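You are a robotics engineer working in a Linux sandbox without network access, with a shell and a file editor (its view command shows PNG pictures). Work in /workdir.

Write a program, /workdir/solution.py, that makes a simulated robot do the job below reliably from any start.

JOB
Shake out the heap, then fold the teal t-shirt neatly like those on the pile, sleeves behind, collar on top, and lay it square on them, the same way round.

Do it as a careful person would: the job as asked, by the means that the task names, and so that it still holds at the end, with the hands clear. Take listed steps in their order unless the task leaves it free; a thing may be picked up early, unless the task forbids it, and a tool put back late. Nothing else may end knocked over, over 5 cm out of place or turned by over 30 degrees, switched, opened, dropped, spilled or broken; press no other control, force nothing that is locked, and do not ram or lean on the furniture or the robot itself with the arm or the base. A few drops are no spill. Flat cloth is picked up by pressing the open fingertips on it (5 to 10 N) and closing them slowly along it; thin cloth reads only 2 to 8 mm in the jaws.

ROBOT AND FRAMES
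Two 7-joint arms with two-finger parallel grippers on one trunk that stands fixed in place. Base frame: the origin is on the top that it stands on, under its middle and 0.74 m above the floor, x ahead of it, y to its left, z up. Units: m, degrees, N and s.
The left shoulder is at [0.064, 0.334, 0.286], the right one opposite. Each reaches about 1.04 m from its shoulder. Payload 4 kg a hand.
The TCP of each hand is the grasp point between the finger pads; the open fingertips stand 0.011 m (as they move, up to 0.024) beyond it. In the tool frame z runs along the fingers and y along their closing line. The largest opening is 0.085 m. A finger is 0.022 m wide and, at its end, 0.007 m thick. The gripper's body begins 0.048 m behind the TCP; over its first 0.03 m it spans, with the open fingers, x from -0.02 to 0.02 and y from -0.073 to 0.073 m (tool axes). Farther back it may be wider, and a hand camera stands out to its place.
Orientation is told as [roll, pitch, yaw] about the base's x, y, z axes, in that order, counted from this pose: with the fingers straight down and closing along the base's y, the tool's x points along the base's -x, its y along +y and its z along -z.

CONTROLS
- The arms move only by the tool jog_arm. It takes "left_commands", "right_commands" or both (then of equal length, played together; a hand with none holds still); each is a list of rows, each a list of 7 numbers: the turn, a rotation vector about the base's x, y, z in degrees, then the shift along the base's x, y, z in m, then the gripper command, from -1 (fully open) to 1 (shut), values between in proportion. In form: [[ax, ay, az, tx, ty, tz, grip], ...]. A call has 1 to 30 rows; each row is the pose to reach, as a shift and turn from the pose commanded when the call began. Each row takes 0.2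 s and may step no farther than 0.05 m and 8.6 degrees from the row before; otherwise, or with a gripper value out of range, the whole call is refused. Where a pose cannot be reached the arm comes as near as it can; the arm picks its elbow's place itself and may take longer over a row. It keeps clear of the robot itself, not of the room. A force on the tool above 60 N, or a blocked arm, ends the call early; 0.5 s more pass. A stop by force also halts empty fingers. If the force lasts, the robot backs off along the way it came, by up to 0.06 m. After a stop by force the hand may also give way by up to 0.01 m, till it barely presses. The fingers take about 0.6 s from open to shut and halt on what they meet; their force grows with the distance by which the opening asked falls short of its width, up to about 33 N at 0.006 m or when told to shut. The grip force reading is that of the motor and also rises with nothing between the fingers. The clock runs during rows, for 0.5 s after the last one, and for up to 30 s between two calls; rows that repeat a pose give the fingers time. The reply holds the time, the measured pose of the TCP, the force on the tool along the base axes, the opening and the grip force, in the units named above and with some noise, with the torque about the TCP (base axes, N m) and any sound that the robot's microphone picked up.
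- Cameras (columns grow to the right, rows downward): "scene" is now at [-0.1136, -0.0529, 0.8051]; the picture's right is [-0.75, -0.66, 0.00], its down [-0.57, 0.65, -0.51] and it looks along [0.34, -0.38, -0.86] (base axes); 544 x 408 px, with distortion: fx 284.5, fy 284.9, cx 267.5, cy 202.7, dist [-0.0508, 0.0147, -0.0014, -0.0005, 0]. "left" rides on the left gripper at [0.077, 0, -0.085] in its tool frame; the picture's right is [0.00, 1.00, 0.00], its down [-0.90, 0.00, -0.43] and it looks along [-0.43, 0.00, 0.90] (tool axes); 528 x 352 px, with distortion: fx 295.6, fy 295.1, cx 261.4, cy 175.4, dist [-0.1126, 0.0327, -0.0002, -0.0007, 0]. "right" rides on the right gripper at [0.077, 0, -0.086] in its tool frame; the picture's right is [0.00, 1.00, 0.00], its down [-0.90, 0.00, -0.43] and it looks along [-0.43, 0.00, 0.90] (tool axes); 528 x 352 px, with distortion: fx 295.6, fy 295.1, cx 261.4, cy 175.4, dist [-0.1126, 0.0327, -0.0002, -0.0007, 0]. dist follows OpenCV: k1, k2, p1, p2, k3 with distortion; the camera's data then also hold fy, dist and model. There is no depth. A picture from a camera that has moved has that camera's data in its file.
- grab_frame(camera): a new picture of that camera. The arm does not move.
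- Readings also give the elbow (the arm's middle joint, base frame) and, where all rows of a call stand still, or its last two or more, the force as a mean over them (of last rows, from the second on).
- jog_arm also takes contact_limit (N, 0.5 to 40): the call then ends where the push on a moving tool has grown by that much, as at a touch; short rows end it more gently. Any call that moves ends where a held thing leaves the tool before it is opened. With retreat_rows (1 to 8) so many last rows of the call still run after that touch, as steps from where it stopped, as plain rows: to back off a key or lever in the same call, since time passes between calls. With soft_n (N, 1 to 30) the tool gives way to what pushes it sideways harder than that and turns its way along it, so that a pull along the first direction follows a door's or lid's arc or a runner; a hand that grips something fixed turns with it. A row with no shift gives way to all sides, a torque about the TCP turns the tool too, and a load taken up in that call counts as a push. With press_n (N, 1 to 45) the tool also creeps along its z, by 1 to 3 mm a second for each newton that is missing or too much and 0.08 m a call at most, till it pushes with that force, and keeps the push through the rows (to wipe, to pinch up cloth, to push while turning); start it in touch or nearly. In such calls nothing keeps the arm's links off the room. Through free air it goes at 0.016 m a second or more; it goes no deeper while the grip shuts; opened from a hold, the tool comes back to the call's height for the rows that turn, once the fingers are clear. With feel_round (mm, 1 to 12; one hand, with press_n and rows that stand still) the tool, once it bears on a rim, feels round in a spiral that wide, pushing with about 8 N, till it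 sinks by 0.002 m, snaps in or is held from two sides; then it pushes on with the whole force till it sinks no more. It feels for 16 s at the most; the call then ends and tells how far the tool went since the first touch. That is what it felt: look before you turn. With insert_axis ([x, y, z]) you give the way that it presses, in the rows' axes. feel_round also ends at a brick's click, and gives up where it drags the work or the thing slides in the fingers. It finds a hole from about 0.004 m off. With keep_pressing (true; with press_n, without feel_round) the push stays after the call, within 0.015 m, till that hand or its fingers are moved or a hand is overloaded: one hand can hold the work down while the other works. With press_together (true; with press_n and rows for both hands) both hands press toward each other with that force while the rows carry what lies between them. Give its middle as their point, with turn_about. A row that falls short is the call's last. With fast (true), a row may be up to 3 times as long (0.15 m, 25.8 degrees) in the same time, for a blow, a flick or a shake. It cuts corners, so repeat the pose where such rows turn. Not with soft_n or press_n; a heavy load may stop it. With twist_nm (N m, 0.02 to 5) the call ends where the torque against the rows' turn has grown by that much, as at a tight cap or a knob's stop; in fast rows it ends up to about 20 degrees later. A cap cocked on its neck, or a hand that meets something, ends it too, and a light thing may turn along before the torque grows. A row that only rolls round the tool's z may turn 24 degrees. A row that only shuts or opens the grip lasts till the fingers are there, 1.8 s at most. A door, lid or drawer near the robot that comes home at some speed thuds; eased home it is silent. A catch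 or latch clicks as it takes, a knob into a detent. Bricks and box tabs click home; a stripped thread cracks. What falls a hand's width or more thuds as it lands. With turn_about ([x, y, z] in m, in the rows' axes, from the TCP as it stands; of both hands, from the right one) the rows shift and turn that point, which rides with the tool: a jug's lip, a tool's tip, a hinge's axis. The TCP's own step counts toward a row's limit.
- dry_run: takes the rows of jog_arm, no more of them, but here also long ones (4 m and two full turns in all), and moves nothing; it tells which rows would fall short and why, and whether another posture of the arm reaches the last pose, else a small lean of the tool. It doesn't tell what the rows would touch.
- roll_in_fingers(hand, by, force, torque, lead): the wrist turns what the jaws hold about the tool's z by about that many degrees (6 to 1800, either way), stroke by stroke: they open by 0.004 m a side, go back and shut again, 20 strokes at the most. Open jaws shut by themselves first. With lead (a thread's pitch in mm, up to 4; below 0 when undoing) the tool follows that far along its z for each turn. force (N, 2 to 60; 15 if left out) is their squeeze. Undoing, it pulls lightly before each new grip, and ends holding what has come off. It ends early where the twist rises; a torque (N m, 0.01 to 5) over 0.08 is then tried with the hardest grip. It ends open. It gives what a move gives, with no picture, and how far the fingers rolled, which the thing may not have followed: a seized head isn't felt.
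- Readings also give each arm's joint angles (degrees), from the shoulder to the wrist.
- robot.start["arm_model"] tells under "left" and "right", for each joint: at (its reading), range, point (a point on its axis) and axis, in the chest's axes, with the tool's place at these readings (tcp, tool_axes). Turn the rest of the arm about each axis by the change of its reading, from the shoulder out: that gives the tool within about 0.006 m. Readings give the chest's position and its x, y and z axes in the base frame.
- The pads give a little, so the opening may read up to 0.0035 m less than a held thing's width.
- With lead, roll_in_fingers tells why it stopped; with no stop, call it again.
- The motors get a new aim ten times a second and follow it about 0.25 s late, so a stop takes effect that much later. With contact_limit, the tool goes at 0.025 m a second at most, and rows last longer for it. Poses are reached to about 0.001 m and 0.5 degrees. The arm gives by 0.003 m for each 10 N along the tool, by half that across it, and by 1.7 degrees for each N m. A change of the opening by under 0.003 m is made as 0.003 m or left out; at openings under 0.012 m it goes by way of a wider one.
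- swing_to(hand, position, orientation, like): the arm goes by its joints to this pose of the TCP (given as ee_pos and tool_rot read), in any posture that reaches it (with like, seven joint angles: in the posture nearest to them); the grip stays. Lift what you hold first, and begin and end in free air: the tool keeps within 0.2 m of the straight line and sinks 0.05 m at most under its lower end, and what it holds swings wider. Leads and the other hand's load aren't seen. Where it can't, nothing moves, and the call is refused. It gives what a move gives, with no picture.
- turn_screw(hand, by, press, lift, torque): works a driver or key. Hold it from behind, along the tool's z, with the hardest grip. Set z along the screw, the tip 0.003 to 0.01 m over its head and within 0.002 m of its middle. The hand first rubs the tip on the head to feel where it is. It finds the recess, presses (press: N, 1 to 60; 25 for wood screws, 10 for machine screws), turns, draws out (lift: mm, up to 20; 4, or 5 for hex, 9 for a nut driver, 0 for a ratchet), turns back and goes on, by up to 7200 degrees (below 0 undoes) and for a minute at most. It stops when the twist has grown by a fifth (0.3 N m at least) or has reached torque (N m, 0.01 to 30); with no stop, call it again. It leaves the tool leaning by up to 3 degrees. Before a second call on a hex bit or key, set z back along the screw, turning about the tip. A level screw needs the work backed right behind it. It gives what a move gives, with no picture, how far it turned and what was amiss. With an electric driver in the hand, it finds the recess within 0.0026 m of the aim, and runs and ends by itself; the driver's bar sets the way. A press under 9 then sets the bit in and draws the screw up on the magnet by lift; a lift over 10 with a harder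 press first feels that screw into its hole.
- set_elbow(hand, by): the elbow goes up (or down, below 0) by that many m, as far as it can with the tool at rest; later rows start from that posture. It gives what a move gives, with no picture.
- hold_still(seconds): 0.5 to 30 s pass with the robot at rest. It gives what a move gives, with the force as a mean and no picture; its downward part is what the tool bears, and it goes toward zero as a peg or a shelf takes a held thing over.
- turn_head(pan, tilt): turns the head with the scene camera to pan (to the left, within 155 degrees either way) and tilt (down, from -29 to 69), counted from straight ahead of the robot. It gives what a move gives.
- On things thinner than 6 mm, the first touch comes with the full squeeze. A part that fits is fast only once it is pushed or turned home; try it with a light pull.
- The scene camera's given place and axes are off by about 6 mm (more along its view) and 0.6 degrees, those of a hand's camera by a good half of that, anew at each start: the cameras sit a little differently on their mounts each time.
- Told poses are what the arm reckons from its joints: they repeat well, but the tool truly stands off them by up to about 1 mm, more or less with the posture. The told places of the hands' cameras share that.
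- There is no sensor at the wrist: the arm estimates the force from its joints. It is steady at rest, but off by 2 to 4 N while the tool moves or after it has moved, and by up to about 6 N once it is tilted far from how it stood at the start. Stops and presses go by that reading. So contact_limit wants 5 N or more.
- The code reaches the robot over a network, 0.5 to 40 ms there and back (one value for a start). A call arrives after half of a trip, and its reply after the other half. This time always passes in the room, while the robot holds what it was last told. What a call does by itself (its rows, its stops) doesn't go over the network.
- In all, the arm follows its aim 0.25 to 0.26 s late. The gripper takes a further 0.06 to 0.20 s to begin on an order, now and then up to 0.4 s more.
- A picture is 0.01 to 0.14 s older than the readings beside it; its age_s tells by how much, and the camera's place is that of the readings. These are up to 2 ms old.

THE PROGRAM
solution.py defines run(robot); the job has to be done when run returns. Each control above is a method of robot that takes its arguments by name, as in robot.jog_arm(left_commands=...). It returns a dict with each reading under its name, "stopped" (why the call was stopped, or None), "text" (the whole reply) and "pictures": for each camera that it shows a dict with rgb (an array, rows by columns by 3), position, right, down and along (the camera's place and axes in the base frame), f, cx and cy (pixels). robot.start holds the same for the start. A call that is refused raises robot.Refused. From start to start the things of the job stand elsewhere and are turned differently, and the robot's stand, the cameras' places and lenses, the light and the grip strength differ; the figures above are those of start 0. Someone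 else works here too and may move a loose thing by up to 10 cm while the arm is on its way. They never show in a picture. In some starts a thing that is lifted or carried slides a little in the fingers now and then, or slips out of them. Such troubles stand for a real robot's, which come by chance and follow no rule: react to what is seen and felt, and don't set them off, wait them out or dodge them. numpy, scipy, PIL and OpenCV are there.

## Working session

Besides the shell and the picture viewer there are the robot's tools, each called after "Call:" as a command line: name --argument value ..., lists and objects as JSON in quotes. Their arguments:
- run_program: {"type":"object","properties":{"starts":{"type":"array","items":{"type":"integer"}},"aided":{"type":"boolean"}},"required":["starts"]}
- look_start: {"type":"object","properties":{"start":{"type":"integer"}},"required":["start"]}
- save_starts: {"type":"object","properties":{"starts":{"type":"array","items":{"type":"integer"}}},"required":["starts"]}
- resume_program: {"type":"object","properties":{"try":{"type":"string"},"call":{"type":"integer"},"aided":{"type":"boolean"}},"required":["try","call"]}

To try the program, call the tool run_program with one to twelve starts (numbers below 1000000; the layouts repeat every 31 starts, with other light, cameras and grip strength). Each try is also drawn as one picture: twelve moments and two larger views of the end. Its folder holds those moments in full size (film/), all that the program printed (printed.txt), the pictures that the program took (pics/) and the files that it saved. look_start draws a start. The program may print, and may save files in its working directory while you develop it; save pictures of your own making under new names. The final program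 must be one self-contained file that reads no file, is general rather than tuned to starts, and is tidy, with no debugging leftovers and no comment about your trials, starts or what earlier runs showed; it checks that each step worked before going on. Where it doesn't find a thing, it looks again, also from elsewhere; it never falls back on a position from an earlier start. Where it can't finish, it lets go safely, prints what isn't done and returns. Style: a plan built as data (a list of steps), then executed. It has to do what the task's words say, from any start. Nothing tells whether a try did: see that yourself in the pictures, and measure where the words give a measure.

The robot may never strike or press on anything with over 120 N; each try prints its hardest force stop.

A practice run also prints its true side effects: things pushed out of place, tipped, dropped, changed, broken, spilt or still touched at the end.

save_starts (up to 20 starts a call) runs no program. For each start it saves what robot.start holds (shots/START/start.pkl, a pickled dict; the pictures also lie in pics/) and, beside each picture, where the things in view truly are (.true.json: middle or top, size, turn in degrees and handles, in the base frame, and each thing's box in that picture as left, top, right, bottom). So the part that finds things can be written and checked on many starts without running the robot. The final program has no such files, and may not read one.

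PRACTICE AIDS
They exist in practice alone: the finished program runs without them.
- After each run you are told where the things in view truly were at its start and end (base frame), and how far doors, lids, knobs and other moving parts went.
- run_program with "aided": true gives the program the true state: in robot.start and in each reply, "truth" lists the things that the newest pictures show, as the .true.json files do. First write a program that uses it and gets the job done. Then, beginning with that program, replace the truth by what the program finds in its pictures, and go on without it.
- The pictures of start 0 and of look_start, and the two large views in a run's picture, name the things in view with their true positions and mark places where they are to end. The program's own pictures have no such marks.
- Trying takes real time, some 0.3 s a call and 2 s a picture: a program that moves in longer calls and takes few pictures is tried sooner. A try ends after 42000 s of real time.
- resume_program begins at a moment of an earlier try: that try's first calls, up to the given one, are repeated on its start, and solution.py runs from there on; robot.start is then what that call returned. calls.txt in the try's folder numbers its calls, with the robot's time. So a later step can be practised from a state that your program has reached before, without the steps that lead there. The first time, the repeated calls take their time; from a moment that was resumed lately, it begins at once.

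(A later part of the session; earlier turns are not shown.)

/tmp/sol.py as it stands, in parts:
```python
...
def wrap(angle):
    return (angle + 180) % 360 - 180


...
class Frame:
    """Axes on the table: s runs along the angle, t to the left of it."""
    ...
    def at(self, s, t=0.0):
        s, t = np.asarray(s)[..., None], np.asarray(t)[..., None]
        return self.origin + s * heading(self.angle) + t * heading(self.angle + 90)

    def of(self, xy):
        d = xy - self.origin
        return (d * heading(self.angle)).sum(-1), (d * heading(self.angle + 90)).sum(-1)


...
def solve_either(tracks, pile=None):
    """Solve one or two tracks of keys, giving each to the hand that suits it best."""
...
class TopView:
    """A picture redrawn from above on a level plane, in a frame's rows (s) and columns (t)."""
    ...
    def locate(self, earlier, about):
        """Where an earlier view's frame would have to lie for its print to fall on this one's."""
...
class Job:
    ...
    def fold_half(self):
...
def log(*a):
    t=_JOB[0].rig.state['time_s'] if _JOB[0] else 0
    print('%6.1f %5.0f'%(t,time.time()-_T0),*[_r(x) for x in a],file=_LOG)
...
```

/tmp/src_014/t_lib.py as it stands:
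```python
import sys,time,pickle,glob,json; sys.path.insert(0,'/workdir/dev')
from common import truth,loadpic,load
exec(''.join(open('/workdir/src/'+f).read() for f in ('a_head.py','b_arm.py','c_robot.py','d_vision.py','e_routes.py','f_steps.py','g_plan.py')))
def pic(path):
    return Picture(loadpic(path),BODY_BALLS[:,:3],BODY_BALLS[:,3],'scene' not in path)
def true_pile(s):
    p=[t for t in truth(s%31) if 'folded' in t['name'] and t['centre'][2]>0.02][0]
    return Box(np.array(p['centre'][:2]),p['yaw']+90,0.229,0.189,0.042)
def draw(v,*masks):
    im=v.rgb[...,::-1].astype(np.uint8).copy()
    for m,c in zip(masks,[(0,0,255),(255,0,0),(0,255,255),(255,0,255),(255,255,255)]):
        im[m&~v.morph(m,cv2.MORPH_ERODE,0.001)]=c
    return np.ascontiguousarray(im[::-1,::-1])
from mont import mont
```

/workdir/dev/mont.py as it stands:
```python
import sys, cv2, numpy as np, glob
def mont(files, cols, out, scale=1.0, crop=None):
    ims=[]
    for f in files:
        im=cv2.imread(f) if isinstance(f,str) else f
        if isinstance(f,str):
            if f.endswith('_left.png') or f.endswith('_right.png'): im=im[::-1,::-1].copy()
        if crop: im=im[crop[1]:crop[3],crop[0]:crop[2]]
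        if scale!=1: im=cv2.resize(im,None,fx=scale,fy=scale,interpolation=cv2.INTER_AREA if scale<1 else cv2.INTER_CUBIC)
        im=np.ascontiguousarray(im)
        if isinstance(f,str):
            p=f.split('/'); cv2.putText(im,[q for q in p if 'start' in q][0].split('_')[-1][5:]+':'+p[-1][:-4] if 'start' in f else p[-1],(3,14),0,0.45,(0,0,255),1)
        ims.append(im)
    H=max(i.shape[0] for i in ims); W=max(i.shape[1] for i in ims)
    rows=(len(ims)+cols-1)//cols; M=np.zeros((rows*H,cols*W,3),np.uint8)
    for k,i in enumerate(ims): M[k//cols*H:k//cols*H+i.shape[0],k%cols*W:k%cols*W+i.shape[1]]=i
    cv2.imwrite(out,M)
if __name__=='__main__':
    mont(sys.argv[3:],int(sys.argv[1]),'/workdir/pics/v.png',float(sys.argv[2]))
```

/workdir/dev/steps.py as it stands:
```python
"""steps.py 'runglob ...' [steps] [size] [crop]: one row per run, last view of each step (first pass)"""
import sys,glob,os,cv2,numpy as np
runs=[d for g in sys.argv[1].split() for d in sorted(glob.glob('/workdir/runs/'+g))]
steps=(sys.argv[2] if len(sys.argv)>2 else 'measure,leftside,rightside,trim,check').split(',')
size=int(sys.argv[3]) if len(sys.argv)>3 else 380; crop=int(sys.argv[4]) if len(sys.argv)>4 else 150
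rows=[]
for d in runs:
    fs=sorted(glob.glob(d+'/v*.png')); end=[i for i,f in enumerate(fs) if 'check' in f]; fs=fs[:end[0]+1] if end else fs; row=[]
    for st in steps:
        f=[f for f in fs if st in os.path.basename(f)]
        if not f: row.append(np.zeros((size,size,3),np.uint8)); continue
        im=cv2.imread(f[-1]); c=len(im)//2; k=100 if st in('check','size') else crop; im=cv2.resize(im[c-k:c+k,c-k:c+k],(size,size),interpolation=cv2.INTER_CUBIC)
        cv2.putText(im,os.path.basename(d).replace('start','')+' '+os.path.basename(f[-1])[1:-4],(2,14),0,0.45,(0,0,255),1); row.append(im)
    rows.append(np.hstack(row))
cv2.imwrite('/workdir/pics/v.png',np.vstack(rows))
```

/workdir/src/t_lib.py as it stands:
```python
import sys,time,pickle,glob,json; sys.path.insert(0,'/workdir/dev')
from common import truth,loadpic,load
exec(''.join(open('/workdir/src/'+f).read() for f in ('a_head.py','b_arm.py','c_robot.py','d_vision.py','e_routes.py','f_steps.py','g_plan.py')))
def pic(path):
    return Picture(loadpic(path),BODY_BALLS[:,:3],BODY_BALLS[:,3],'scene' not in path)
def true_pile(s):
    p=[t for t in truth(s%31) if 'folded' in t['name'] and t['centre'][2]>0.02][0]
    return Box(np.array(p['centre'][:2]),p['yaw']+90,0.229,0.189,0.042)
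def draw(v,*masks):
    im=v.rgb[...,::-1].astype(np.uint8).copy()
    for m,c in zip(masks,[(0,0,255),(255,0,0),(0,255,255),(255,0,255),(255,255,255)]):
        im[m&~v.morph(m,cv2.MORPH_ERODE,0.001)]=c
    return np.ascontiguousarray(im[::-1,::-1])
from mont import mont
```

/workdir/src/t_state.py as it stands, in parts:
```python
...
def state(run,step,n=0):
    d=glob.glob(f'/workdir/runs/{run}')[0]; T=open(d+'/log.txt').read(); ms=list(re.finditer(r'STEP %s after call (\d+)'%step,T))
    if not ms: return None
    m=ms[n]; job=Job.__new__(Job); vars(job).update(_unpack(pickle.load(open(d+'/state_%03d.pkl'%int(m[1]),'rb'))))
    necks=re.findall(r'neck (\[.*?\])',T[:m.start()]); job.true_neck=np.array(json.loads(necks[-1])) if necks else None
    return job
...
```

View /workdir/pics/v.png

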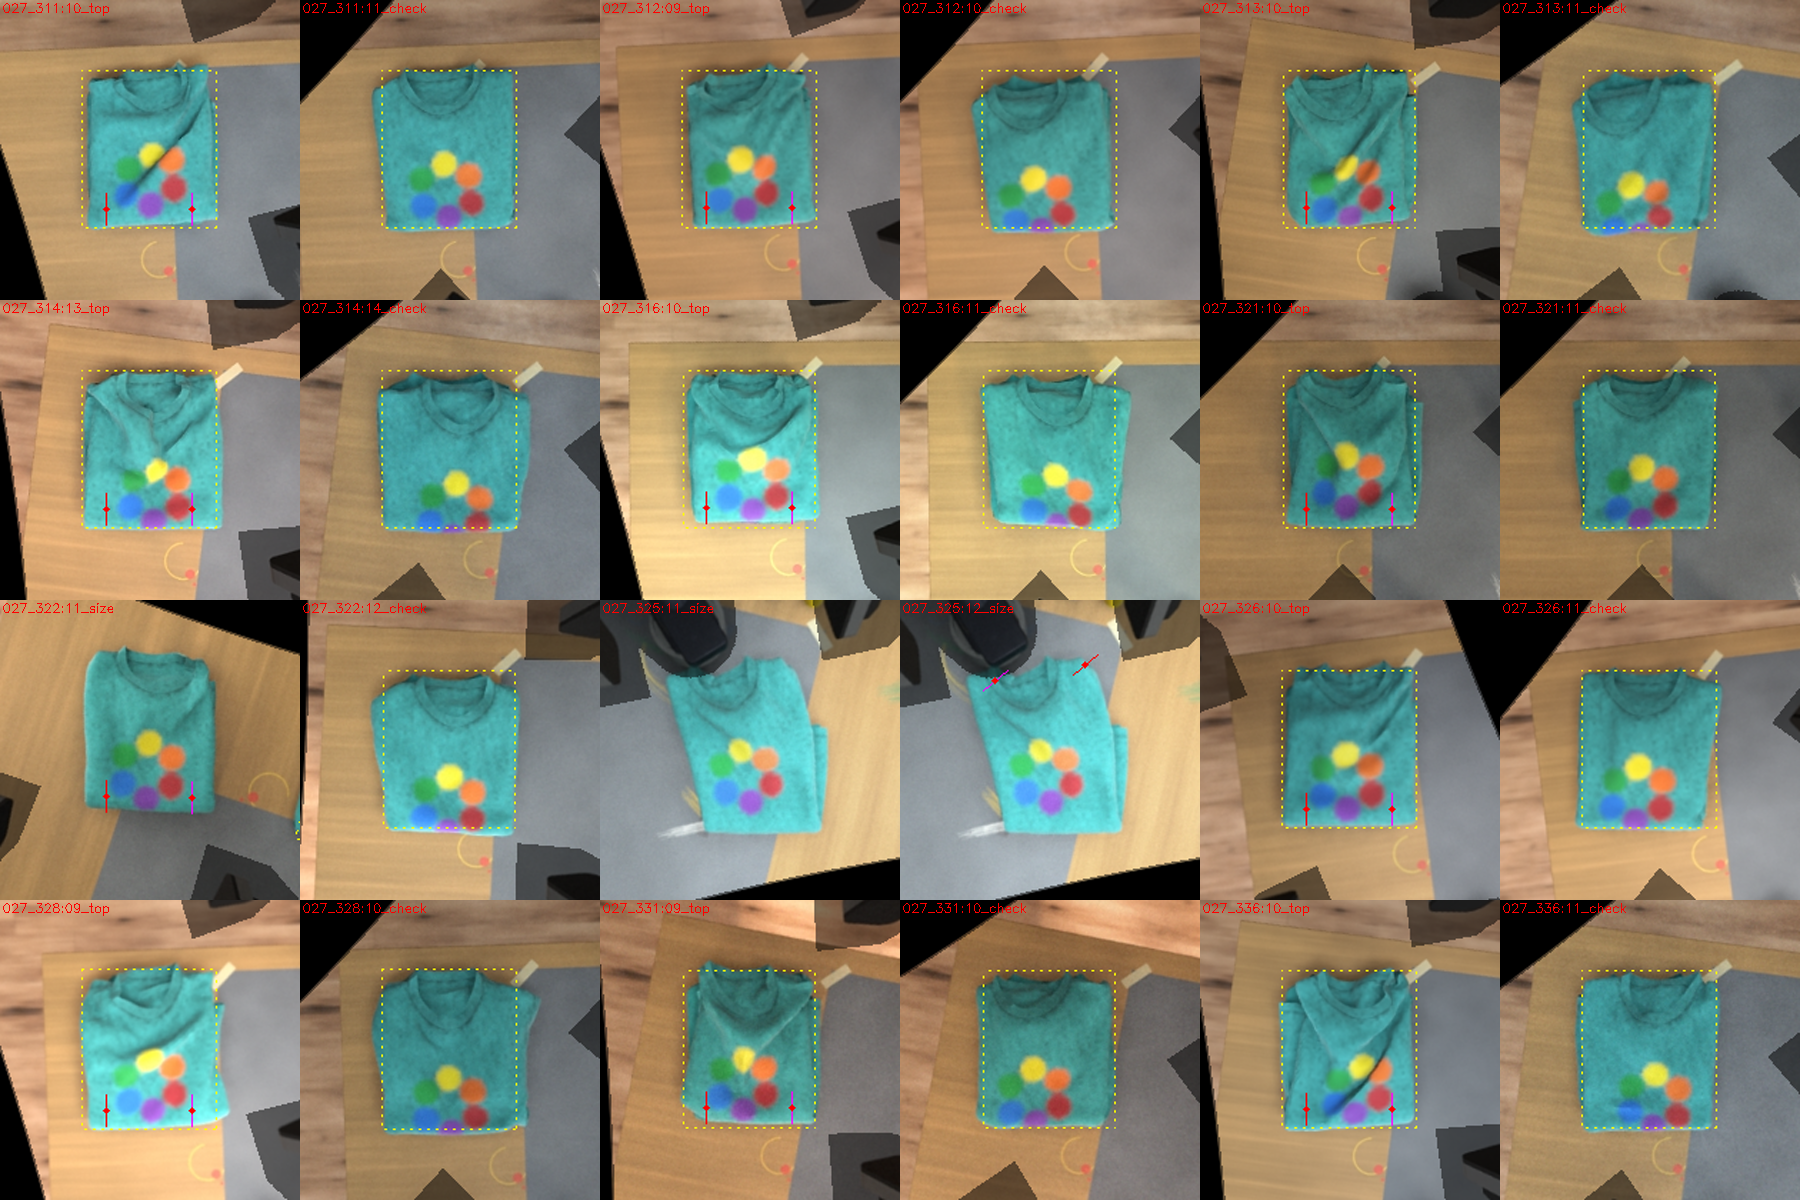

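```bash
cd /workdir; sed -n '/STEP measure/,$p' runs/027_start325/log.txt | grep -v "shift \|swing_to" | cut -c1-7,14-210 | head -90; python3 dev/mont.py 5 0.8 runs/027_start325/v0[4-9]*.png runs/027_start325/v1*.png
```

```text
 209.5 STEP measure after call 64
 219.5    truth own [[0.114, -0.131, 0.006], [0.295, 0.137, 0.004], [0.559, -0.033, 0.001], [0.362, -0.299, 0.013]] neck [0.55, -0.219, 0.002] top 0.035 open 0.91
 219.5    look v06_measure.png left eye [0.313, -0.046, 0.562]
 219.5    outline s 0.0 0.431 0.03:-131/103 0.06:-186/164 0.12:-196/200 0.18:-152/174 0.24:-154/160 0.30:-158/158 0.36:-160/156 0.40:-167/155
 219.5 STEP left side after call 68
 219.5    route 0.2 r at [0.365, -0.327] yaw 328 lean 0/35 l at [0.132, -0.137] yaw 328 lean 0/35
 233.3    pinched l w0.0024 g33 z0.026 F[-1.4, -1.8, 9.3] r w0.0052 g7 z0.028 F[0.2, -0.1, 9.9]
 238.4    elbow off left 0.17 twist 7 [-10.7, 31.2, -64.7, 128.6, -11.6, 25.5, -5.6]
 247.4    truth own [[0.174, -0.016, 0.019], [0.294, 0.136, 0.004], [0.559, -0.033, 0.001], [0.451, -0.15, 0.011]] neck [0.549, -0.219, 0.002] top 0.038 open 0.68
 247.4    look v07_leftside.png left eye [0.275, 0.021, 0.562]
 247.4    outline s 0.002 0.439 0.03:-130/78 0.06:-186/78 0.12:-194/76 0.18:-152/78 0.24:-154/80 0.30:-157/80 0.36:-160/80 0.40:-166/80
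 247.4 STEP right side after call 81
 247.4    route 0.1 r at [0.564, -0.006] yaw 328 lean 0/35 l at [0.306, 0.119] yaw 328 lean 0/35
 259.6    pinched l w0.0024 g32 z0.026 F[-1.6, -0.6, 8.7] r w0.0032 g33 z0.029 F[-0.5, 0.5, 4.3]
 264.7    elbow off right 0.161 twist -27 [-55.9, 29.6, -63.1, 128.5, -10.6, 18.9, -22.1]
 277.7    truth own [[0.173, -0.017, 0.019], [0.208, 0.009, 0.022], [0.473, -0.169, 0.037], [0.448, -0.152, 0.01]] neck [0.549, -0.218, 0.002] top 0.039 open 0.46
 277.7    look v08_rightside.png left eye [0.375, -0.071, 0.502]
 277.7    outline s 0.001 0.44 0.03:-75/78 0.06:-73/77 0.12:-76/77 0.18:-77/77 0.24:-79/79 0.30:-79/81 0.36:-79/79 0.40:-77/81
 277.7 STEP trim after call 94
 277.7    outline s 0.0 0.439 0.03:-74/80 0.06:-72/78 0.12:-76/77 0.18:-77/77 0.24:-79/79 0.30:-79/80 0.36:-80/79 0.40:-78/80
 277.7 STEP half after call 94
 277.7    outline s 0.0 0.439 0.03:-76/78 0.06:-74/76 0.12:-77/76 0.18:-78/76 0.24:-80/78 0.30:-79/80 0.36:-79/79 0.40:-77/81
 277.7    route 15.2 r at [0.496, -0.262] yaw 238 lean 0/50 l at [0.574, -0.164] yaw 418 lean 18/30
 302.2    pinched l w0.0024 g32 z0.029 F[-1.1, -0.7, 8.1] r w0.0024 g33 z0.028 F[-1.9, -1.0, 7.2]
 308.6 STEP fetch after call 103
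 313.5    truth own [[0.147, 0.01, 0.006], [0.183, 0.041, 0.008], [0.188, 0.029, 0.009], [0.153, 0.02, 0.017]] neck [0.073, -0.002, 0.002] top 0.041 open 0.31
 313.5    look v09_fetch.png right eye [0.264, -0.513, 0.501]
 313.5    box [0.261, -0.512] -123.84 0.216 0.182 sticks 0.0
 313.5    pile [0.261, -0.512] -123.84 0.216 0.182 0.043
 313.5 STEP size after call 106
 317.3    truth own [[0.147, 0.01, 0.006], [0.183, 0.041, 0.008], [0.188, 0.029, 0.009], [0.153, 0.02, 0.017]] neck [0.073, -0.002, 0.002] top 0.041 open 0.31 corners [[0.039, -0.067, 0.006], [0.255, -0.1
 317.3    look v10_size.png left eye [0.253, -0.034, 0.442]
 329.2    truth own [[0.147, 0.01, 0.006], [0.183, 0.041, 0.008], [0.188, 0.029, 0.009], [0.153, 0.02, 0.017]] neck [0.073, -0.002, 0.002] top 0.041 open 0.31 corners [[0.039, -0.067, 0.006], [0.255, -0.1
 329.2    look v11_size.png right eye [0.189, -0.014, 0.441]
 330.0    truth own [[0.147, 0.01, 0.006], [0.183, 0.041, 0.008], [0.188, 0.029, 0.009], [0.153, 0.02, 0.017]] neck [0.073, -0.002, 0.002] top 0.041 open 0.31 corners [[0.039, -0.067, 0.006], [0.255, -0.1
 330.0    look v12_size.png right eye [0.189, -0.014, 0.441]
 330.0    box [0.189, -0.011] 158.054 0.258 0.207 sticks 0.0
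 330.0 TROUBLE it hasn't come out the size of those on the pile -> unfold l w0.0853 g0 z0.270 F[1.2, -1.4, -1.3] r w0.0848 g0 z0.335 F[-1.9, -0.7, -1.0]
 331.8 STEP unfold after call 116
 331.8    route 66.0 l at [0.114, 0.088] yaw 188 lean 24/50 r at [0.066, -0.031] yaw 8 lean 24/50
 349.0    STOP jog_arm stopped in row 5 (right hand): the arm was blocked (arm near the robot's body); the commanded pose is now the measured o
 349.0    NOTE right hand out of reach, approached as far as the arm can: row 5 (row 5: the arm would meet the robot's body; short by 0.026 m and 1.0 degrees)
 349.0 TROUBLE a move was stopped (stopped in row 5 (right hand): the arm was blocked (arm near the robot's body); the commanded pose is now the measured one) -> None l w0.0452 g0 z0.081 F[-0.5, -1.1, 0.7
 350.7 STEP shake after call 125
 350.7    route 2.6 l at [0.586, -0.047] yaw 229 lean 0/30 r at [0.355, -0.308] yaw 49 lean 0/8
 366.1 TROUBLE the left hand caught no cloth -> None l w0.0000 g26 z0.024 F[-1.2, 0.7, 6.1] r w0.0000 g26 z0.024 F[-0.8, 0.1, 5.5]
 368.3 STEP shake after call 134
 368.3    route 2.5 l at [0.577, -0.055] yaw 228 lean 0/30 r at [0.358, -0.297] yaw 48 lean 0/8
 377.6 TROUBLE the left hand caught no cloth -> None l w0.0000 g27 z0.024 F[-1.2, 0.9, 6.3] r w0.0000 g27 z0.024 F[-1.5, -0.4, 7.4]
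 379.7 STEP shake after call 143
 384.1    truth own [[0.147, 0.01, 0.006], [0.183, 0.041, 0.008], [0.188, 0.029, 0.009], [0.153, 0.02, 0.017]] neck [0.073, -0.002, 0.002] top 0.041 open 0.31
 384.1    look v13_shake.png right eye [0.184, -0.019, 0.38]
 392.0    truth own [[0.147, 0.01, 0.006], [0.183, 0.041, 0.008], [0.188, 0.029, 0.009], [0.153, 0.02, 0.017]] neck [0.073, -0.002, 0.002] top 0.041 open 0.31
 392.0    look v14_shake.png left eye [0.187, -0.019, 0.442]
 392.9    truth own [[0.147, 0.01, 0.006], [0.183, 0.041, 0.008], [0.188, 0.029, 0.009], [0.153, 0.02, 0.017]] neck [0.073, -0.002, 0.002] top 0.041 open 0.31
 392.9    look v15_shake.png left eye [0.187, -0.019, 0.442]
 392.9    route 6.7 l at [0.081, -0.041] yaw -20 lean 12/30 r at [0.293, -0.003] yaw 10 lean 12/12
 415.8    regrip l w0.0056 g22 z0.030 F[0.6, -1.4, 1.9] r w0.0048 g33 z0.033 F[-1.3, -1.9, 6.9]
 415.8    pinched l w0.0056 g22 z0.030 F[0.6, -1.4, 1.9] r w0.0048 g33 z0.033 F[-1.3, -1.9, 6.9]
 420.8    STOP jog_arm stopped in row 2 (left hand): the force on the tool changed by as much as was asked; the commanded pose now lies on the 
 422.0    STOP jog_arm stopped in row 1 (right hand): the force on the tool changed by as much as was asked; the commanded pose now lies on the
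 422.0    taut 0.261 l w0.0056 g22 z0.434 F[4.7, -4.8, -1.5] r w0.0044 g32 z0.433 F[-4.0, 2.4, -0.2]
 431.1 STEP spread after call 166
 438.8    truth own [[0.41, -0.144, 0.002], [0.537, -0.064, 0.002], [0.466, -0.024, 0.001], [0.353, 0.108, 0.009]] neck [0.369, 0.19, 0.006] top 0.049 open 0.39
 438.8    look v16_spread.png left eye [0.375, 0.006, 0.562]
 438.8 TROUBLE the hem doesn't lie out straight -> shake l w0.0848 g0 z0.455 F[-0.7, -0.8, 0.8] r w0.0296 g0 z0.270 F[-0.9, -1.2, -1.4]
 440.9 STEP shake after call 171
 449.9    truth own [[0.41, -0.144, 0.002], [0.537, -0.064, 0.002], [0.466, -0.024, 0.001], [0.353, 0.108, 0.009]] neck [0.369, 0.19, 0.006] top 0.049 open 0.39
 449.9    look v17_shake.png right eye [0.461, 0.027, 0.381]
 449.9    route 2.1 l at [0.333, 0.17] yaw 314 lean 0/30 r at [0.562, -0.069] yaw 314 lean 0/8
 473.7    regrip l w0.0044 g32 z0.025 F[-0.5, -0.3, 7.4] r w0.0044 g11 z0.032 F[-1.6, -1.5, 4.7]
 473.7    pinched l w0.0044 g32 z0.025 F[-0.5, -0.3, 7.4] r w0.0044 g11 z0.032 F[-1.6, -1.5, 4.7]
 480.6    STOP jog_arm stopped in row 3 (left hand): the force on the tool changed by as much as was asked; the commanded pose now lies on the 
 480.6    taut 0.439 l w0.0044 g33 z0.431 F[1.8, -3.1, -0.6] r w0.0040 g10 z0.432 F[-2.0, 0.9, -0.3]
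 489.9 STEP spread after call 188
 498.9    truth own [[0.504, -0.072, 0.002], [0.567, -0.014, 0.01], [0.323, -0.019, 0.001], [0.297, 0.155, 0.009]] neck [0.311, 0.24, 0.005] top 0.052 open 0.42
 498.9    look v18_spread.png left eye [0.376, 0.005, 0.562]
 498.9    front up False
 498.9    route 21.0 l at [0.343, -0.01] yaw 342 lean 30/50 r at [0.485, -0.057] yaw 152 lean 18/22
 517.6    elbow off left 0.146 twist 44 [95.0, 46.4, 40.6, 133.1, 22.3, -13.1, -74.0]
 520.5    elbow off left 0.148 twist 43 [94.9, 46.8, 40.9, 133.1, 21.9, -13.8, -73.5]
 520.5    pinched l w0.0032 g33 z0.028 F[0.7, 2.2, 8.4] r w0.0020 g33 z0.028 F[1.8, -0.1, 7.6]
 532.7    taut 0.405 l w0.0032 g33 z0.470 F[0.3, -2.8, -0.6] r w0.0020 g33 z0.470 F[0.9, -0.2, 1.0]
 543.6 TIME CAP
 543.6 END
```

View /workdir/pics/v.png

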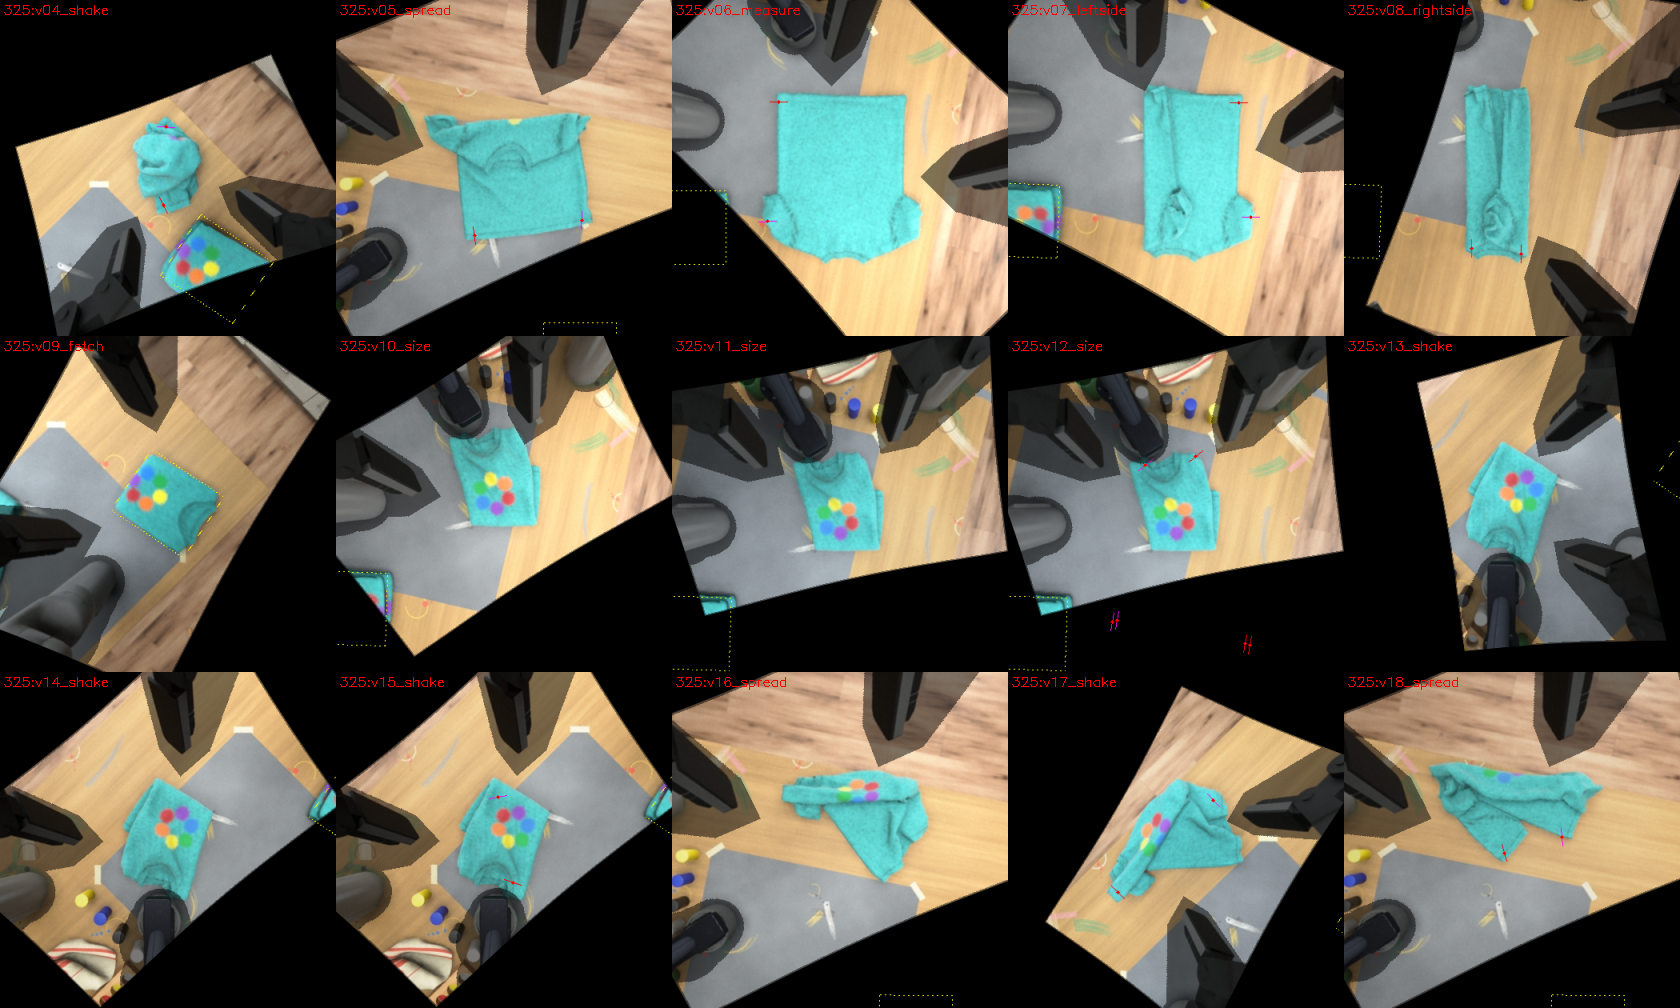

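```bash
cd /workdir/src; cat > /tmp/an.py <<'E'
from t_state import *
for run in ('027_start325','027_start322','027_start313'):
    job=state(run,'half')
    def rt(tracks,firm=True):
        r=solve_either(tracks,job.pile); print(run,r.cost,job.flat.angle)
        for h,ps in r.poses.items():
            print(h,*['(%d,%d,%d y%d l%d,%d)'%(*(1000*np.array(job.flat.of(p[:2]))),1000*p[2],wrap(p[3]-job.flat.angle),*Frame(np.zeros(2),job.flat.angle).of(p[4:])) for p in ps])
    job.run_tracks=rt; job.fold_half()
E
PYTHONPATH=.:$PYTHONPATH python3 /tmp/an.py; sed -n 100,108p ../runs/027_start325/calls.txt | cut -c1-200; ls ../runs/027_start325/film
```

```text
027_start325 15.226667353334655 148.05377802574043
right (30,63,170 y90 l0,0) (30,63,30 y90 l0,0) (64,63,76 y90 l0,0) (156,63,121 y90 l-11,0) (261,63,136 y90 l-22,0) (374,63,105 y90 l-35,0) (449,63,52 y90 l-50,0) (449,63,52 y90 l-50,0) (484,63,52 y90 l-50,0) (484,63,192 y90 l-50,0)
left (17,-60,170 y-90 l0,-30) (17,-60,30 y-90 l0,-18) (52,-60,76 y-90 l0,-11) (151,-60,121 y-90 l0,-11) (262,-60,136 y-90 l0,-11) (382,-60,105 y-90 l-7,-7) (463,-60,52 y-90 l-11,0) (463,-60,52 y-90 l-11,0) (498,-60,52 y-90 l-11,0) (498,-60,192 y-90 l-11,0)
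027_start322 8.045784962829751 18.931051872880218
left (31,67,170 y60 l0,0) (31,67,30 y60 l0,0) (65,67,76 y60 l10,2) (158,67,121 y60 l10,2) (265,67,136 y60 l10,2) (380,67,105 y60 l10,2) (456,67,52 y60 l10,2) (456,67,52 y60 l10,2) (491,67,52 y60 l10,2) (491,67,192 y60 l10,2)
right (19,-66,170 y-90 l0,-5) (19,-66,30 y-90 l0,-5) (55,-66,76 y-90 l0,0) (154,-66,121 y-90 l0,0) (266,-66,136 y-90 l0,0) (387,-66,105 y-90 l0,0) (468,-66,52 y-90 l-11,0) (468,-66,52 y-90 l-11,0) (503,-66,52 y-90 l-11,0) (503,-66,192 y-90 l-22,0)
027_start313 15.55001747981547 -36.10580277884176
left (32,67,170 y75 l6,23) (32,67,30 y75 l7,28) (52,67,161 y74 l9,33) (3,70,252 y74 l9,33) (28,70,221 y74 l9,33) (96,69,192 y74 l9,33) (174,68,164 y74 l9,33) (258,67,127 y74 l9,33) (314,67,93 y74 l9,33) (314,67,93 y74 l9,33) (349,67,93 y74 l9,33) (349,67,233 y74 l9,33)
right (27,-67,170 y75 l0,0) (27,-67,30 y75 l1,5) (47,-67,161 y74 l0,0) (0,-63,256 y74 l0,0) (24,-63,223 y74 l0,0) (95,-64,193 y74 l0,0) (174,-65,165 y74 l0,0) (260,-66,127 y74 l0,0) (318,-66,93 y74 l0,0) (318,-66,93 y74 l0,0) (353,-66,93 y74 l0,0) (353,-66,233 y74 l0,0)
100 297.4 s grab_frame
101 299.1 s jog_arm
102 302.2 s jog_arm
103 308.6 s jog_arm
104 312.2 s swing_to
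105 313.5 s jog_arm
106 313.6 s grab_frame
107 316.0 s swing_to
108 317.3 s jog_arm
00_0s.png
01_15s.png
02_51s.png
03_71s.png
04_131s.png
05_163s.png
06_214s.png
07_255s.png
08_328s.png
09_384s.png
10_483s.png
11_544s.png
```

View /workdir/runs/027_start325/film.png

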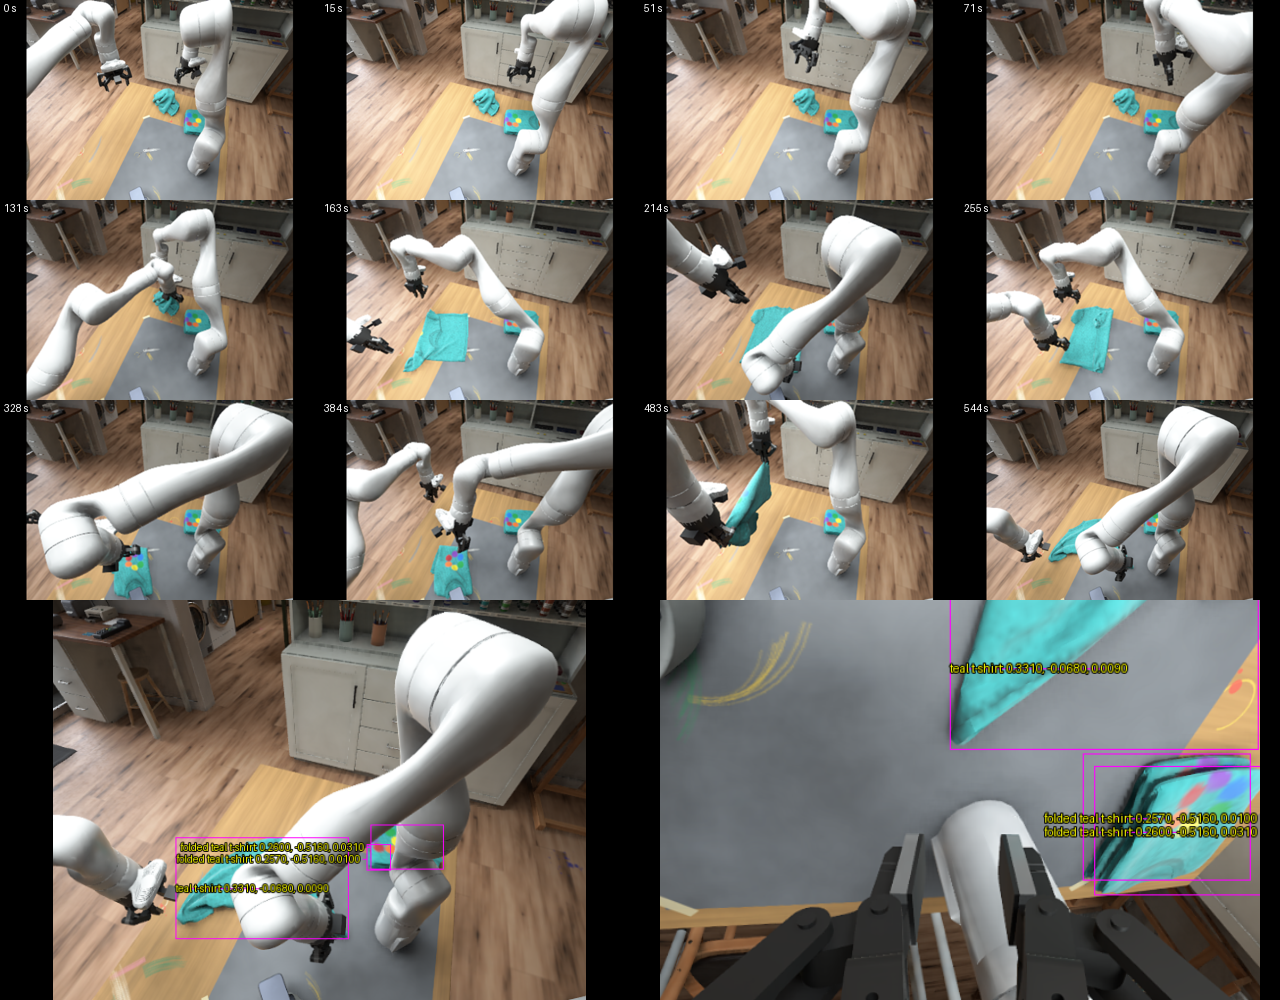

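```bash
cd /workdir; python3 dev/hem.py 027 | cut -c1-150; python3 dev/steps.py '027_start3[12][2348]' measure,leftside,rightside,trim,top 300 150
```

```text
311 1 pile err (1,-1) -0.3 lay end (142,-2) -0.3
    measure    (165,147)z19 (154,-153)z16 neck (-239,9) pinch
    left side  (170,27)z10 (155,-152)z16 neck (-229,20) pinch (140,147) 0.0024
    right side (171,26)z10 (168,-35)z11 neck (-222,11) pinch (142,-149) 0.0031
312 2 pile err (-3,-2) 0.4 lay end (137,7) 3.4
    measure    (157,157)z19 (157,-140)z13 neck (-237,-22) pinch
    left side  (172,35)z13 (157,-138)z13 neck (-234,-16) pinch (140,158) 0.0029
    right side (172,34)z13 (149,-18)z17 neck (-225,-22) pinch (146,-141) 0.0032
313 3 pile err (-4,1) -0.6 lay end (135,0) -0.6
    measure    (168,140)z19 (144,-154)z20 neck (-242,-3) pinch
    left side  (187,32)z8 (144,-154)z20 neck (-228,15) pinch (150,137) 0.0032
    right side (186,31)z8 (149,-21)z13 neck (-227,13) pinch (136,-162) 0.0027
314 4 pile err (-2,-1) -0.1 lay end (139,-2) -0.1
    measure    (162,150)z18 (150,-151)z13 neck (-252,10) pinch
    left side  (153,20)z9 (150,-151)z13 neck (-247,16) pinch (151,148) 0.0027
    right side (152,20)z9 (155,-35)z20 neck (-240,9) pinch (136,-146) 0.0027
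    trim       (152,20)z9 (154,-35)z20 neck (-238,12) pinch 0.0853
316 6 pile err (-2,-2) 0.6 lay end (137,-2) 3.6
    measure    (150,151)z19 (167,-148)z16 neck (-237,-18) pinch
    left side  (174,27)z20 (167,-148)z16 neck (-231,-9) pinch (135,149) 0.0031
    right side (171,26)z20 (162,-30)z7 neck (-225,-15) pinch (155,-149) 0.0023
321 11 pile err (-1,-1) -0.2 lay end (138,-10) -3.2
    measure    (175,150)z2 (146,-154)z7 neck (-231,15) pinch
    left side  (176,23)z13 (146,-155)z7 neck (-224,19) pinch (151,148) 0.0024
    right side (175,21)z13 (158,-56)z14 neck (-223,18) pinch (131,-148) 0.0021
326 16 pile err (-2,-2) -0.2 lay end (139,-4) 2.8
    measure    (161,147)z19 (163,-152)z4 neck (-235,-10) pinch
    left side  (170,22)z11 (163,-152)z4 neck (-232,-8) pinch (138,142) 0.0029
    right side (170,21)z11 (166,-34)z13 neck (-226,-16) pinch (143,-156) 0.0023
328 18 pile err (-3,0) -0.0 lay end (139,0) 3.0
    measure    (174,150)z-3 (166,-143)z16 neck (-235,-8) pinch
    left side  (172,41)z22 (167,-139)z16 neck (-233,-3) pinch (143,148) 0.0027
    right side (171,39)z21 (177,-42)z15 neck (-228,-9) pinch (149,-146) 0.0024
331 21 pile err (-3,1) 0.3 lay end (136,1) 0.3
    measure    (186,154)z6 (165,-139)z15 neck (-230,-2) pinch
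    left side  (194,48)z7 (165,-139)z15 neck (-213,17) pinch (159,145) 0.0040
    right side (194,48)z7 (173,-31)z9 neck (-211,13) pinch (145,-135) 0.0028
336 26 pile err (-2,0) -0.6 lay end (139,-2) -0.6
    measure    (168,151)z19 (154,-157)z8 neck (-238,21) pinch
    left side  (171,27)z11 (154,-157)z8 neck (-231,30) pinch (152,150) 0.0025
    right side (171,27)z11 (169,-32)z11 neck (-226,24) pinch (133,-150) 0.0037
```

View /workdir/pics/v.png

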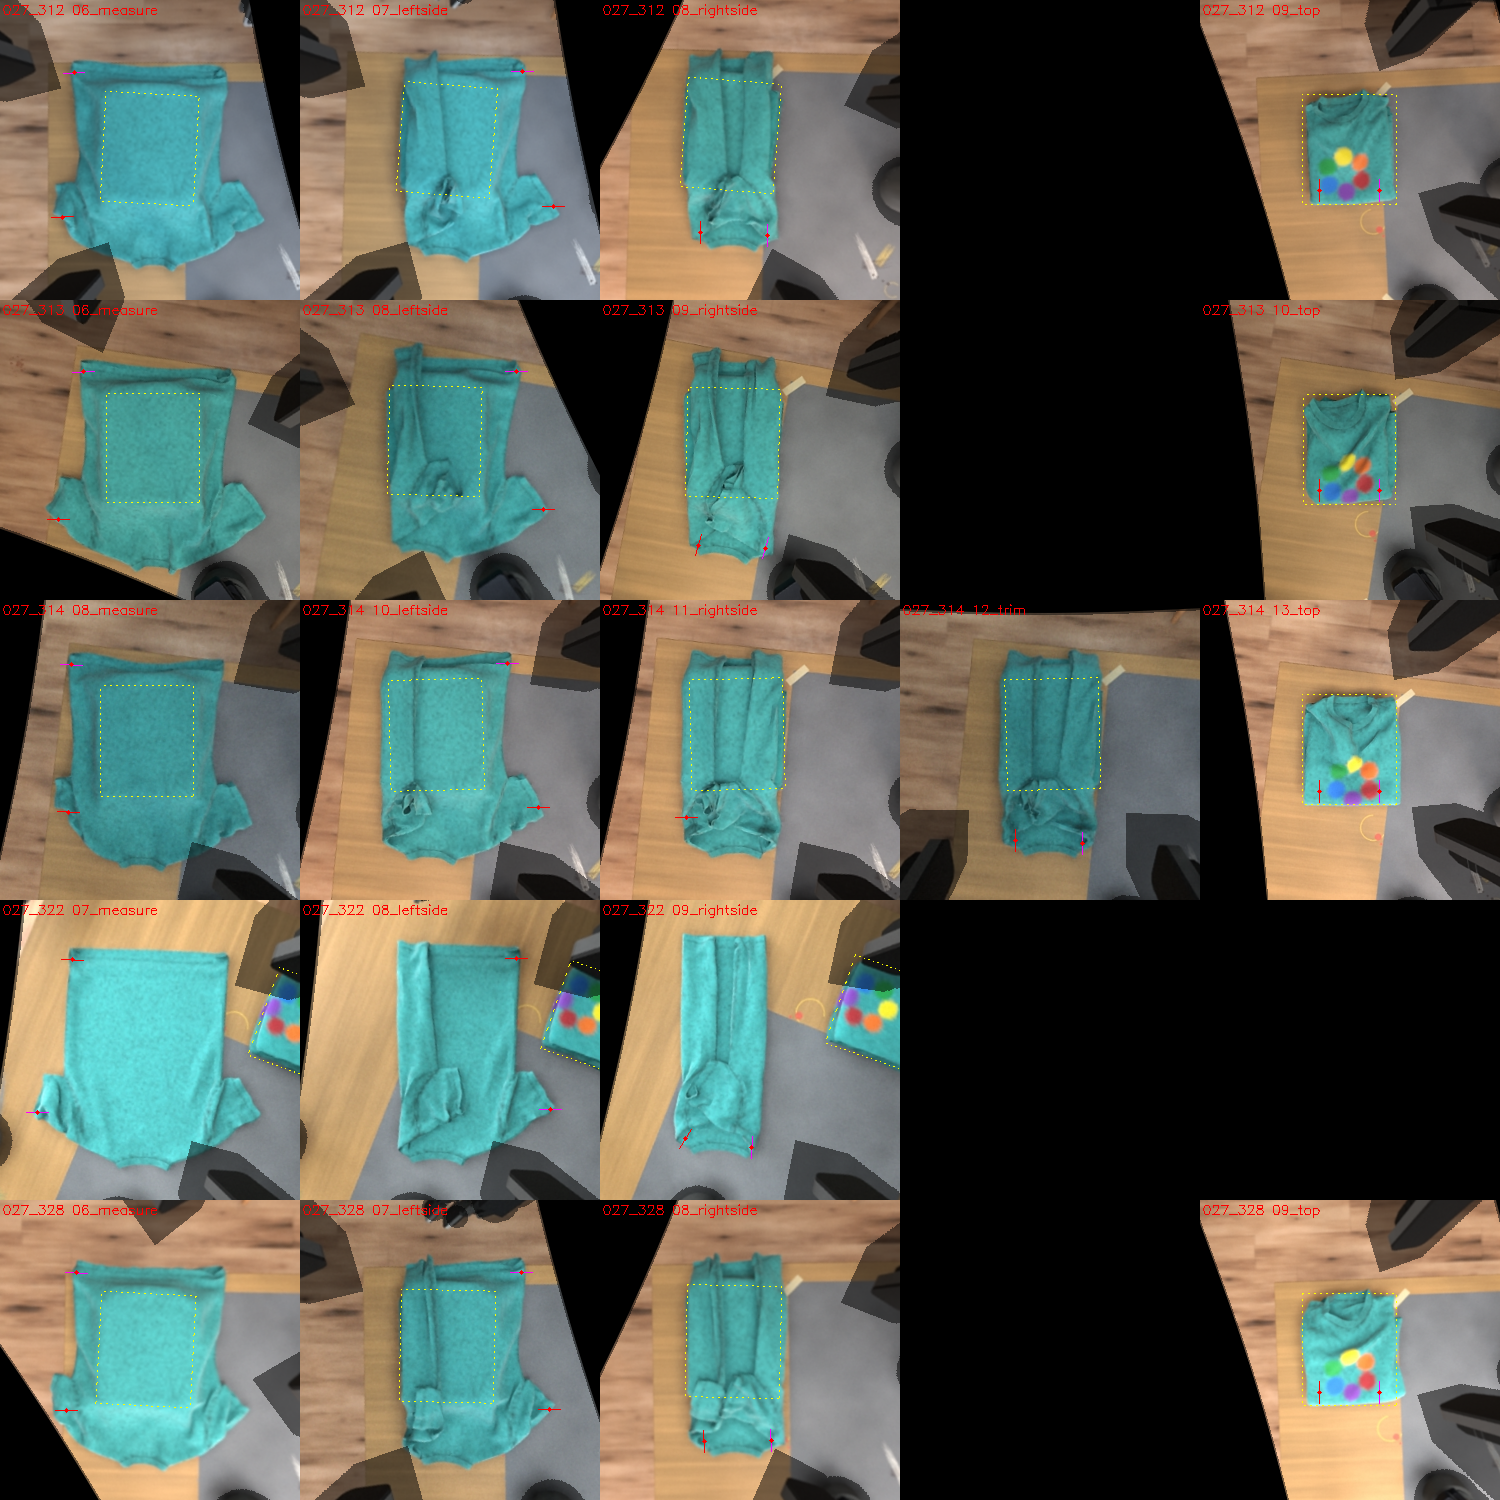

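```bash
cd /workdir/src; cat > /tmp/an.py <<'E'
from t_state import *
R=[]
for d in sorted(glob.glob('/workdir/runs/02[457]_*')):
    run=d.split('/')[-1]; T=open(d+'/log.txt').read(); m=re.search(r'RESULT \((.*)\)',T)
    job=state(run,'stack')
    if not m or not job: continue
    if run[:3]=='025' and job.on_pile: continue
    res=[float(x) for x in m[1].split(',')]; f=job.folded
    v=job.view if job.on_pile else TopView(job.view.picture,job.view.frame,0.025)
    top,mis=v.locate(job.pile_view,f)
    ang=wrap(top.angle-f.angle); along,aside=f.of(top.origin); pc=f.of(top.at(-0.055))[1]
    tp=true_pile(int(run.split('start')[1])); after=np.array(json.loads(re.findall(r'neck (\[.*?\])',T[:m.start()])[-1]))[:2]
    pl=job.pile
    nb=f.of(job.true_neck[:2]); na=pl.of(after)
    print(run,'B' if job.on_pile else 'A','before ang %3.0f along %4.0f print t %4.0f mis %.2f neck %4.0f %4.0f | after ang %3.0f along %4.0f print t %4.0f neck %4.0f %4.0f'%(ang,1000*along,1000*pc,mis,*1000*np.array(nb),res[3],1000*res[1],1000*(res[2]-0.055*np.sin(np.radians(res[3]))),*1000*np.array(na)),'len %.0f'%(1000*f.length))
    R.append((ang,pc*1000,nb[1]*1000,res[3],na[1]*1000,1000*(res[2]-0.055*np.sin(np.radians(res[3])))))
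R=np.array(R); print(np.corrcoef(R.T).round(2),R.mean(0),R.std(0))
for k in (3,4):
    X=np.c_[R[:,:2],np.ones(len(R))]; c=np.linalg.lstsq(X,R[:,k],rcond=None)[0]; print(c,(R[:,k]-X@c).std())
E
PYTHONPATH=.:$PYTHONPATH python3 /tmp/an.py
```

```text
Traceback (most recent call last):
  File "/tmp/an.py", line 5, in <module>
    job=state(run,'stack')
  File "/workdir/src/t_state.py", line 16, in state
    m=ms[n]; job=Job.__new__(Job); vars(job).update(_unpack(pickle.load(open(d+'/state_%03d.pkl'%int(m[1]),'rb'))))
                                                    ~~~~~~~^^^^^^^^^^^^^^^^^^^^^^^^^^^^^^^^^^^^^^^^^^^^^^^^^^^^^^^
  File "/workdir/src/t_state.py", line 10, in _unpack
    if isinstance(x,dict): return {k:_unpack(v) for k,v in x.items()}
                                     ~~~~~~~^^^
  File "/workdir/src/t_state.py", line 7, in _unpack
    c=getattr(t_lib,x[1]); names={f.name for f in dataclasses.fields(c)}; return c(**{k:_unpack(v) for k,v in x[2].items() if k in names})
                                                                                 ~^^^^^^^^^^^^^^^^^^^^^^^^^^^^^^^^^^^^^^^^^^^^^^^^^^^^^^^^
TypeError: Lay.__init__() missing 1 required positional argument: 'low'
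```

```bash
cd /workdir/src; sed -i 's/return c(\*\*{k:_unpack(v) for k,v in x\[2\].items() if k in names})/return c(**{k:_unpack(x[2].get(k)) for k in names})/' t_state.py; PYTHONPATH=.:$PYTHONPATH python3 /tmp/an.py
```

```text
024_start253 A before ang  -1 along   -0 print t   -1 mis 0.12 neck  110  -11 | after ang   4 along  -18 print t  -10 neck  101    0 len 221
024_start256 A before ang  -2 along    3 print t   -4 mis 0.12 neck  100  -22 | after ang  -3 along   -6 print t   -8 neck  103  -13 len 214
024_start258 A before ang  -2 along    8 print t   -8 mis 0.23 neck  102  -16 | after ang  -5 along  -12 print t  -15 neck   89  -26 len 207
024_start261 A before ang  -1 along    2 print t    1 mis 0.11 neck  106   -4 | after ang  -3 along  -22 print t   -7 neck   95  -21 len 222
024_start267 A before ang   0 along   18 print t   -0 mis 0.21 neck  101    8 | after ang   1 along    6 print t   -1 neck  100    3 len 215
024_start268 A before ang  -3 along   -2 print t    3 mis 0.19 neck  102   -6 | after ang  -1 along  -14 print t    3 neck   92   -7 len 212
024_start270 A before ang  -1 along    8 print t   -9 mis 0.17 neck   99  -27 | after ang  -3 along  -11 print t  -15 neck   91  -15 len 208
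024_start277 A before ang  -2 along   10 print t   -8 mis 0.16 neck  104  -10 | after ang  -1 along    3 print t   -5 neck   96   -4 len 221
025_start286 A before ang   2 along    2 print t    0 mis 0.12 neck   99   -6 | after ang   4 along   -4 print t   -2 neck  108   -1 len 222
027_start311 B before ang   6 along   18 print t   -3 mis 0.22 neck  107   -4 | after ang   6 along    5 print t    1 neck  114   10 len 221
027_start312 B before ang   6 along    8 print t    8 mis 0.19 neck  103   15 | after ang   7 along  -14 print t   15 neck   86   28 len 220
027_start313 B before ang   9 along   -2 print t    3 mis 0.21 neck   94   21 | after ang  11 along  -23 print t   20 neck   84   38 len 218
027_start314 B before ang   0 along   -6 print t  -10 mis 0.19 neck  100    1 | after ang  -5 along  -20 print t  -11 neck   90  -14 len 222
027_start316 B before ang   0 along    7 print t   -9 mis 0.16 neck  101   -2 | after ang  -3 along   -8 print t  -13 neck   97  -10 len 218
027_start321 B before ang  -1 along   12 print t    1 mis 0.18 neck   92   13 | after ang   0 along    2 print t    8 neck   92   14 len 221
027_start322 A before ang  -2 along    8 print t   -0 mis 0.12 neck  113   -4 | after ang  -3 along  -13 print t   -3 neck  100   -7 len 225
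027_start326 B before ang   1 along   12 print t    1 mis 0.13 neck  100   -3 | after ang  -1 along    0 print t   13 neck  109    5 len 222
027_start328 B before ang   8 along    9 print t   -2 mis 0.22 neck  111    2 | after ang   1 along  -12 print t   -3 neck  110    8 len 224
027_start331 B before ang   3 along   10 print t    9 mis 0.22 neck  106   11 | after ang   3 along   -2 print t   19 neck   94   20 len 218
027_start336 B before ang   1 along    6 print t  -11 mis 0.28 neck   90  -11 | after ang  -3 along   -8 print t   -9 neck   99  -17 len 221
[[1.   0.36 0.59 0.76 0.75 0.56]
 [0.36 1.   0.64 0.62 0.7  0.83]
 [0.59 0.64 1.   0.6  0.8  0.77]
 [0.76 0.62 0.6  1.   0.88 0.7 ]
 [0.75 0.7  0.8  0.88 1.   0.88]
 [0.56 0.83 0.77 0.7  0.88 1.  ]] [ 1.05       -1.95880703 -2.6913907   0.3        -0.40324632 -1.18400921] [ 3.45651559  5.55359882 11.92442557  4.20832508 16.13729116 10.71643801]
[0.74892733 0.30306796 0.10727796] 2.247119699400183
[ 2.65658419  1.43834702 -0.37521546] 7.723632527560693
```

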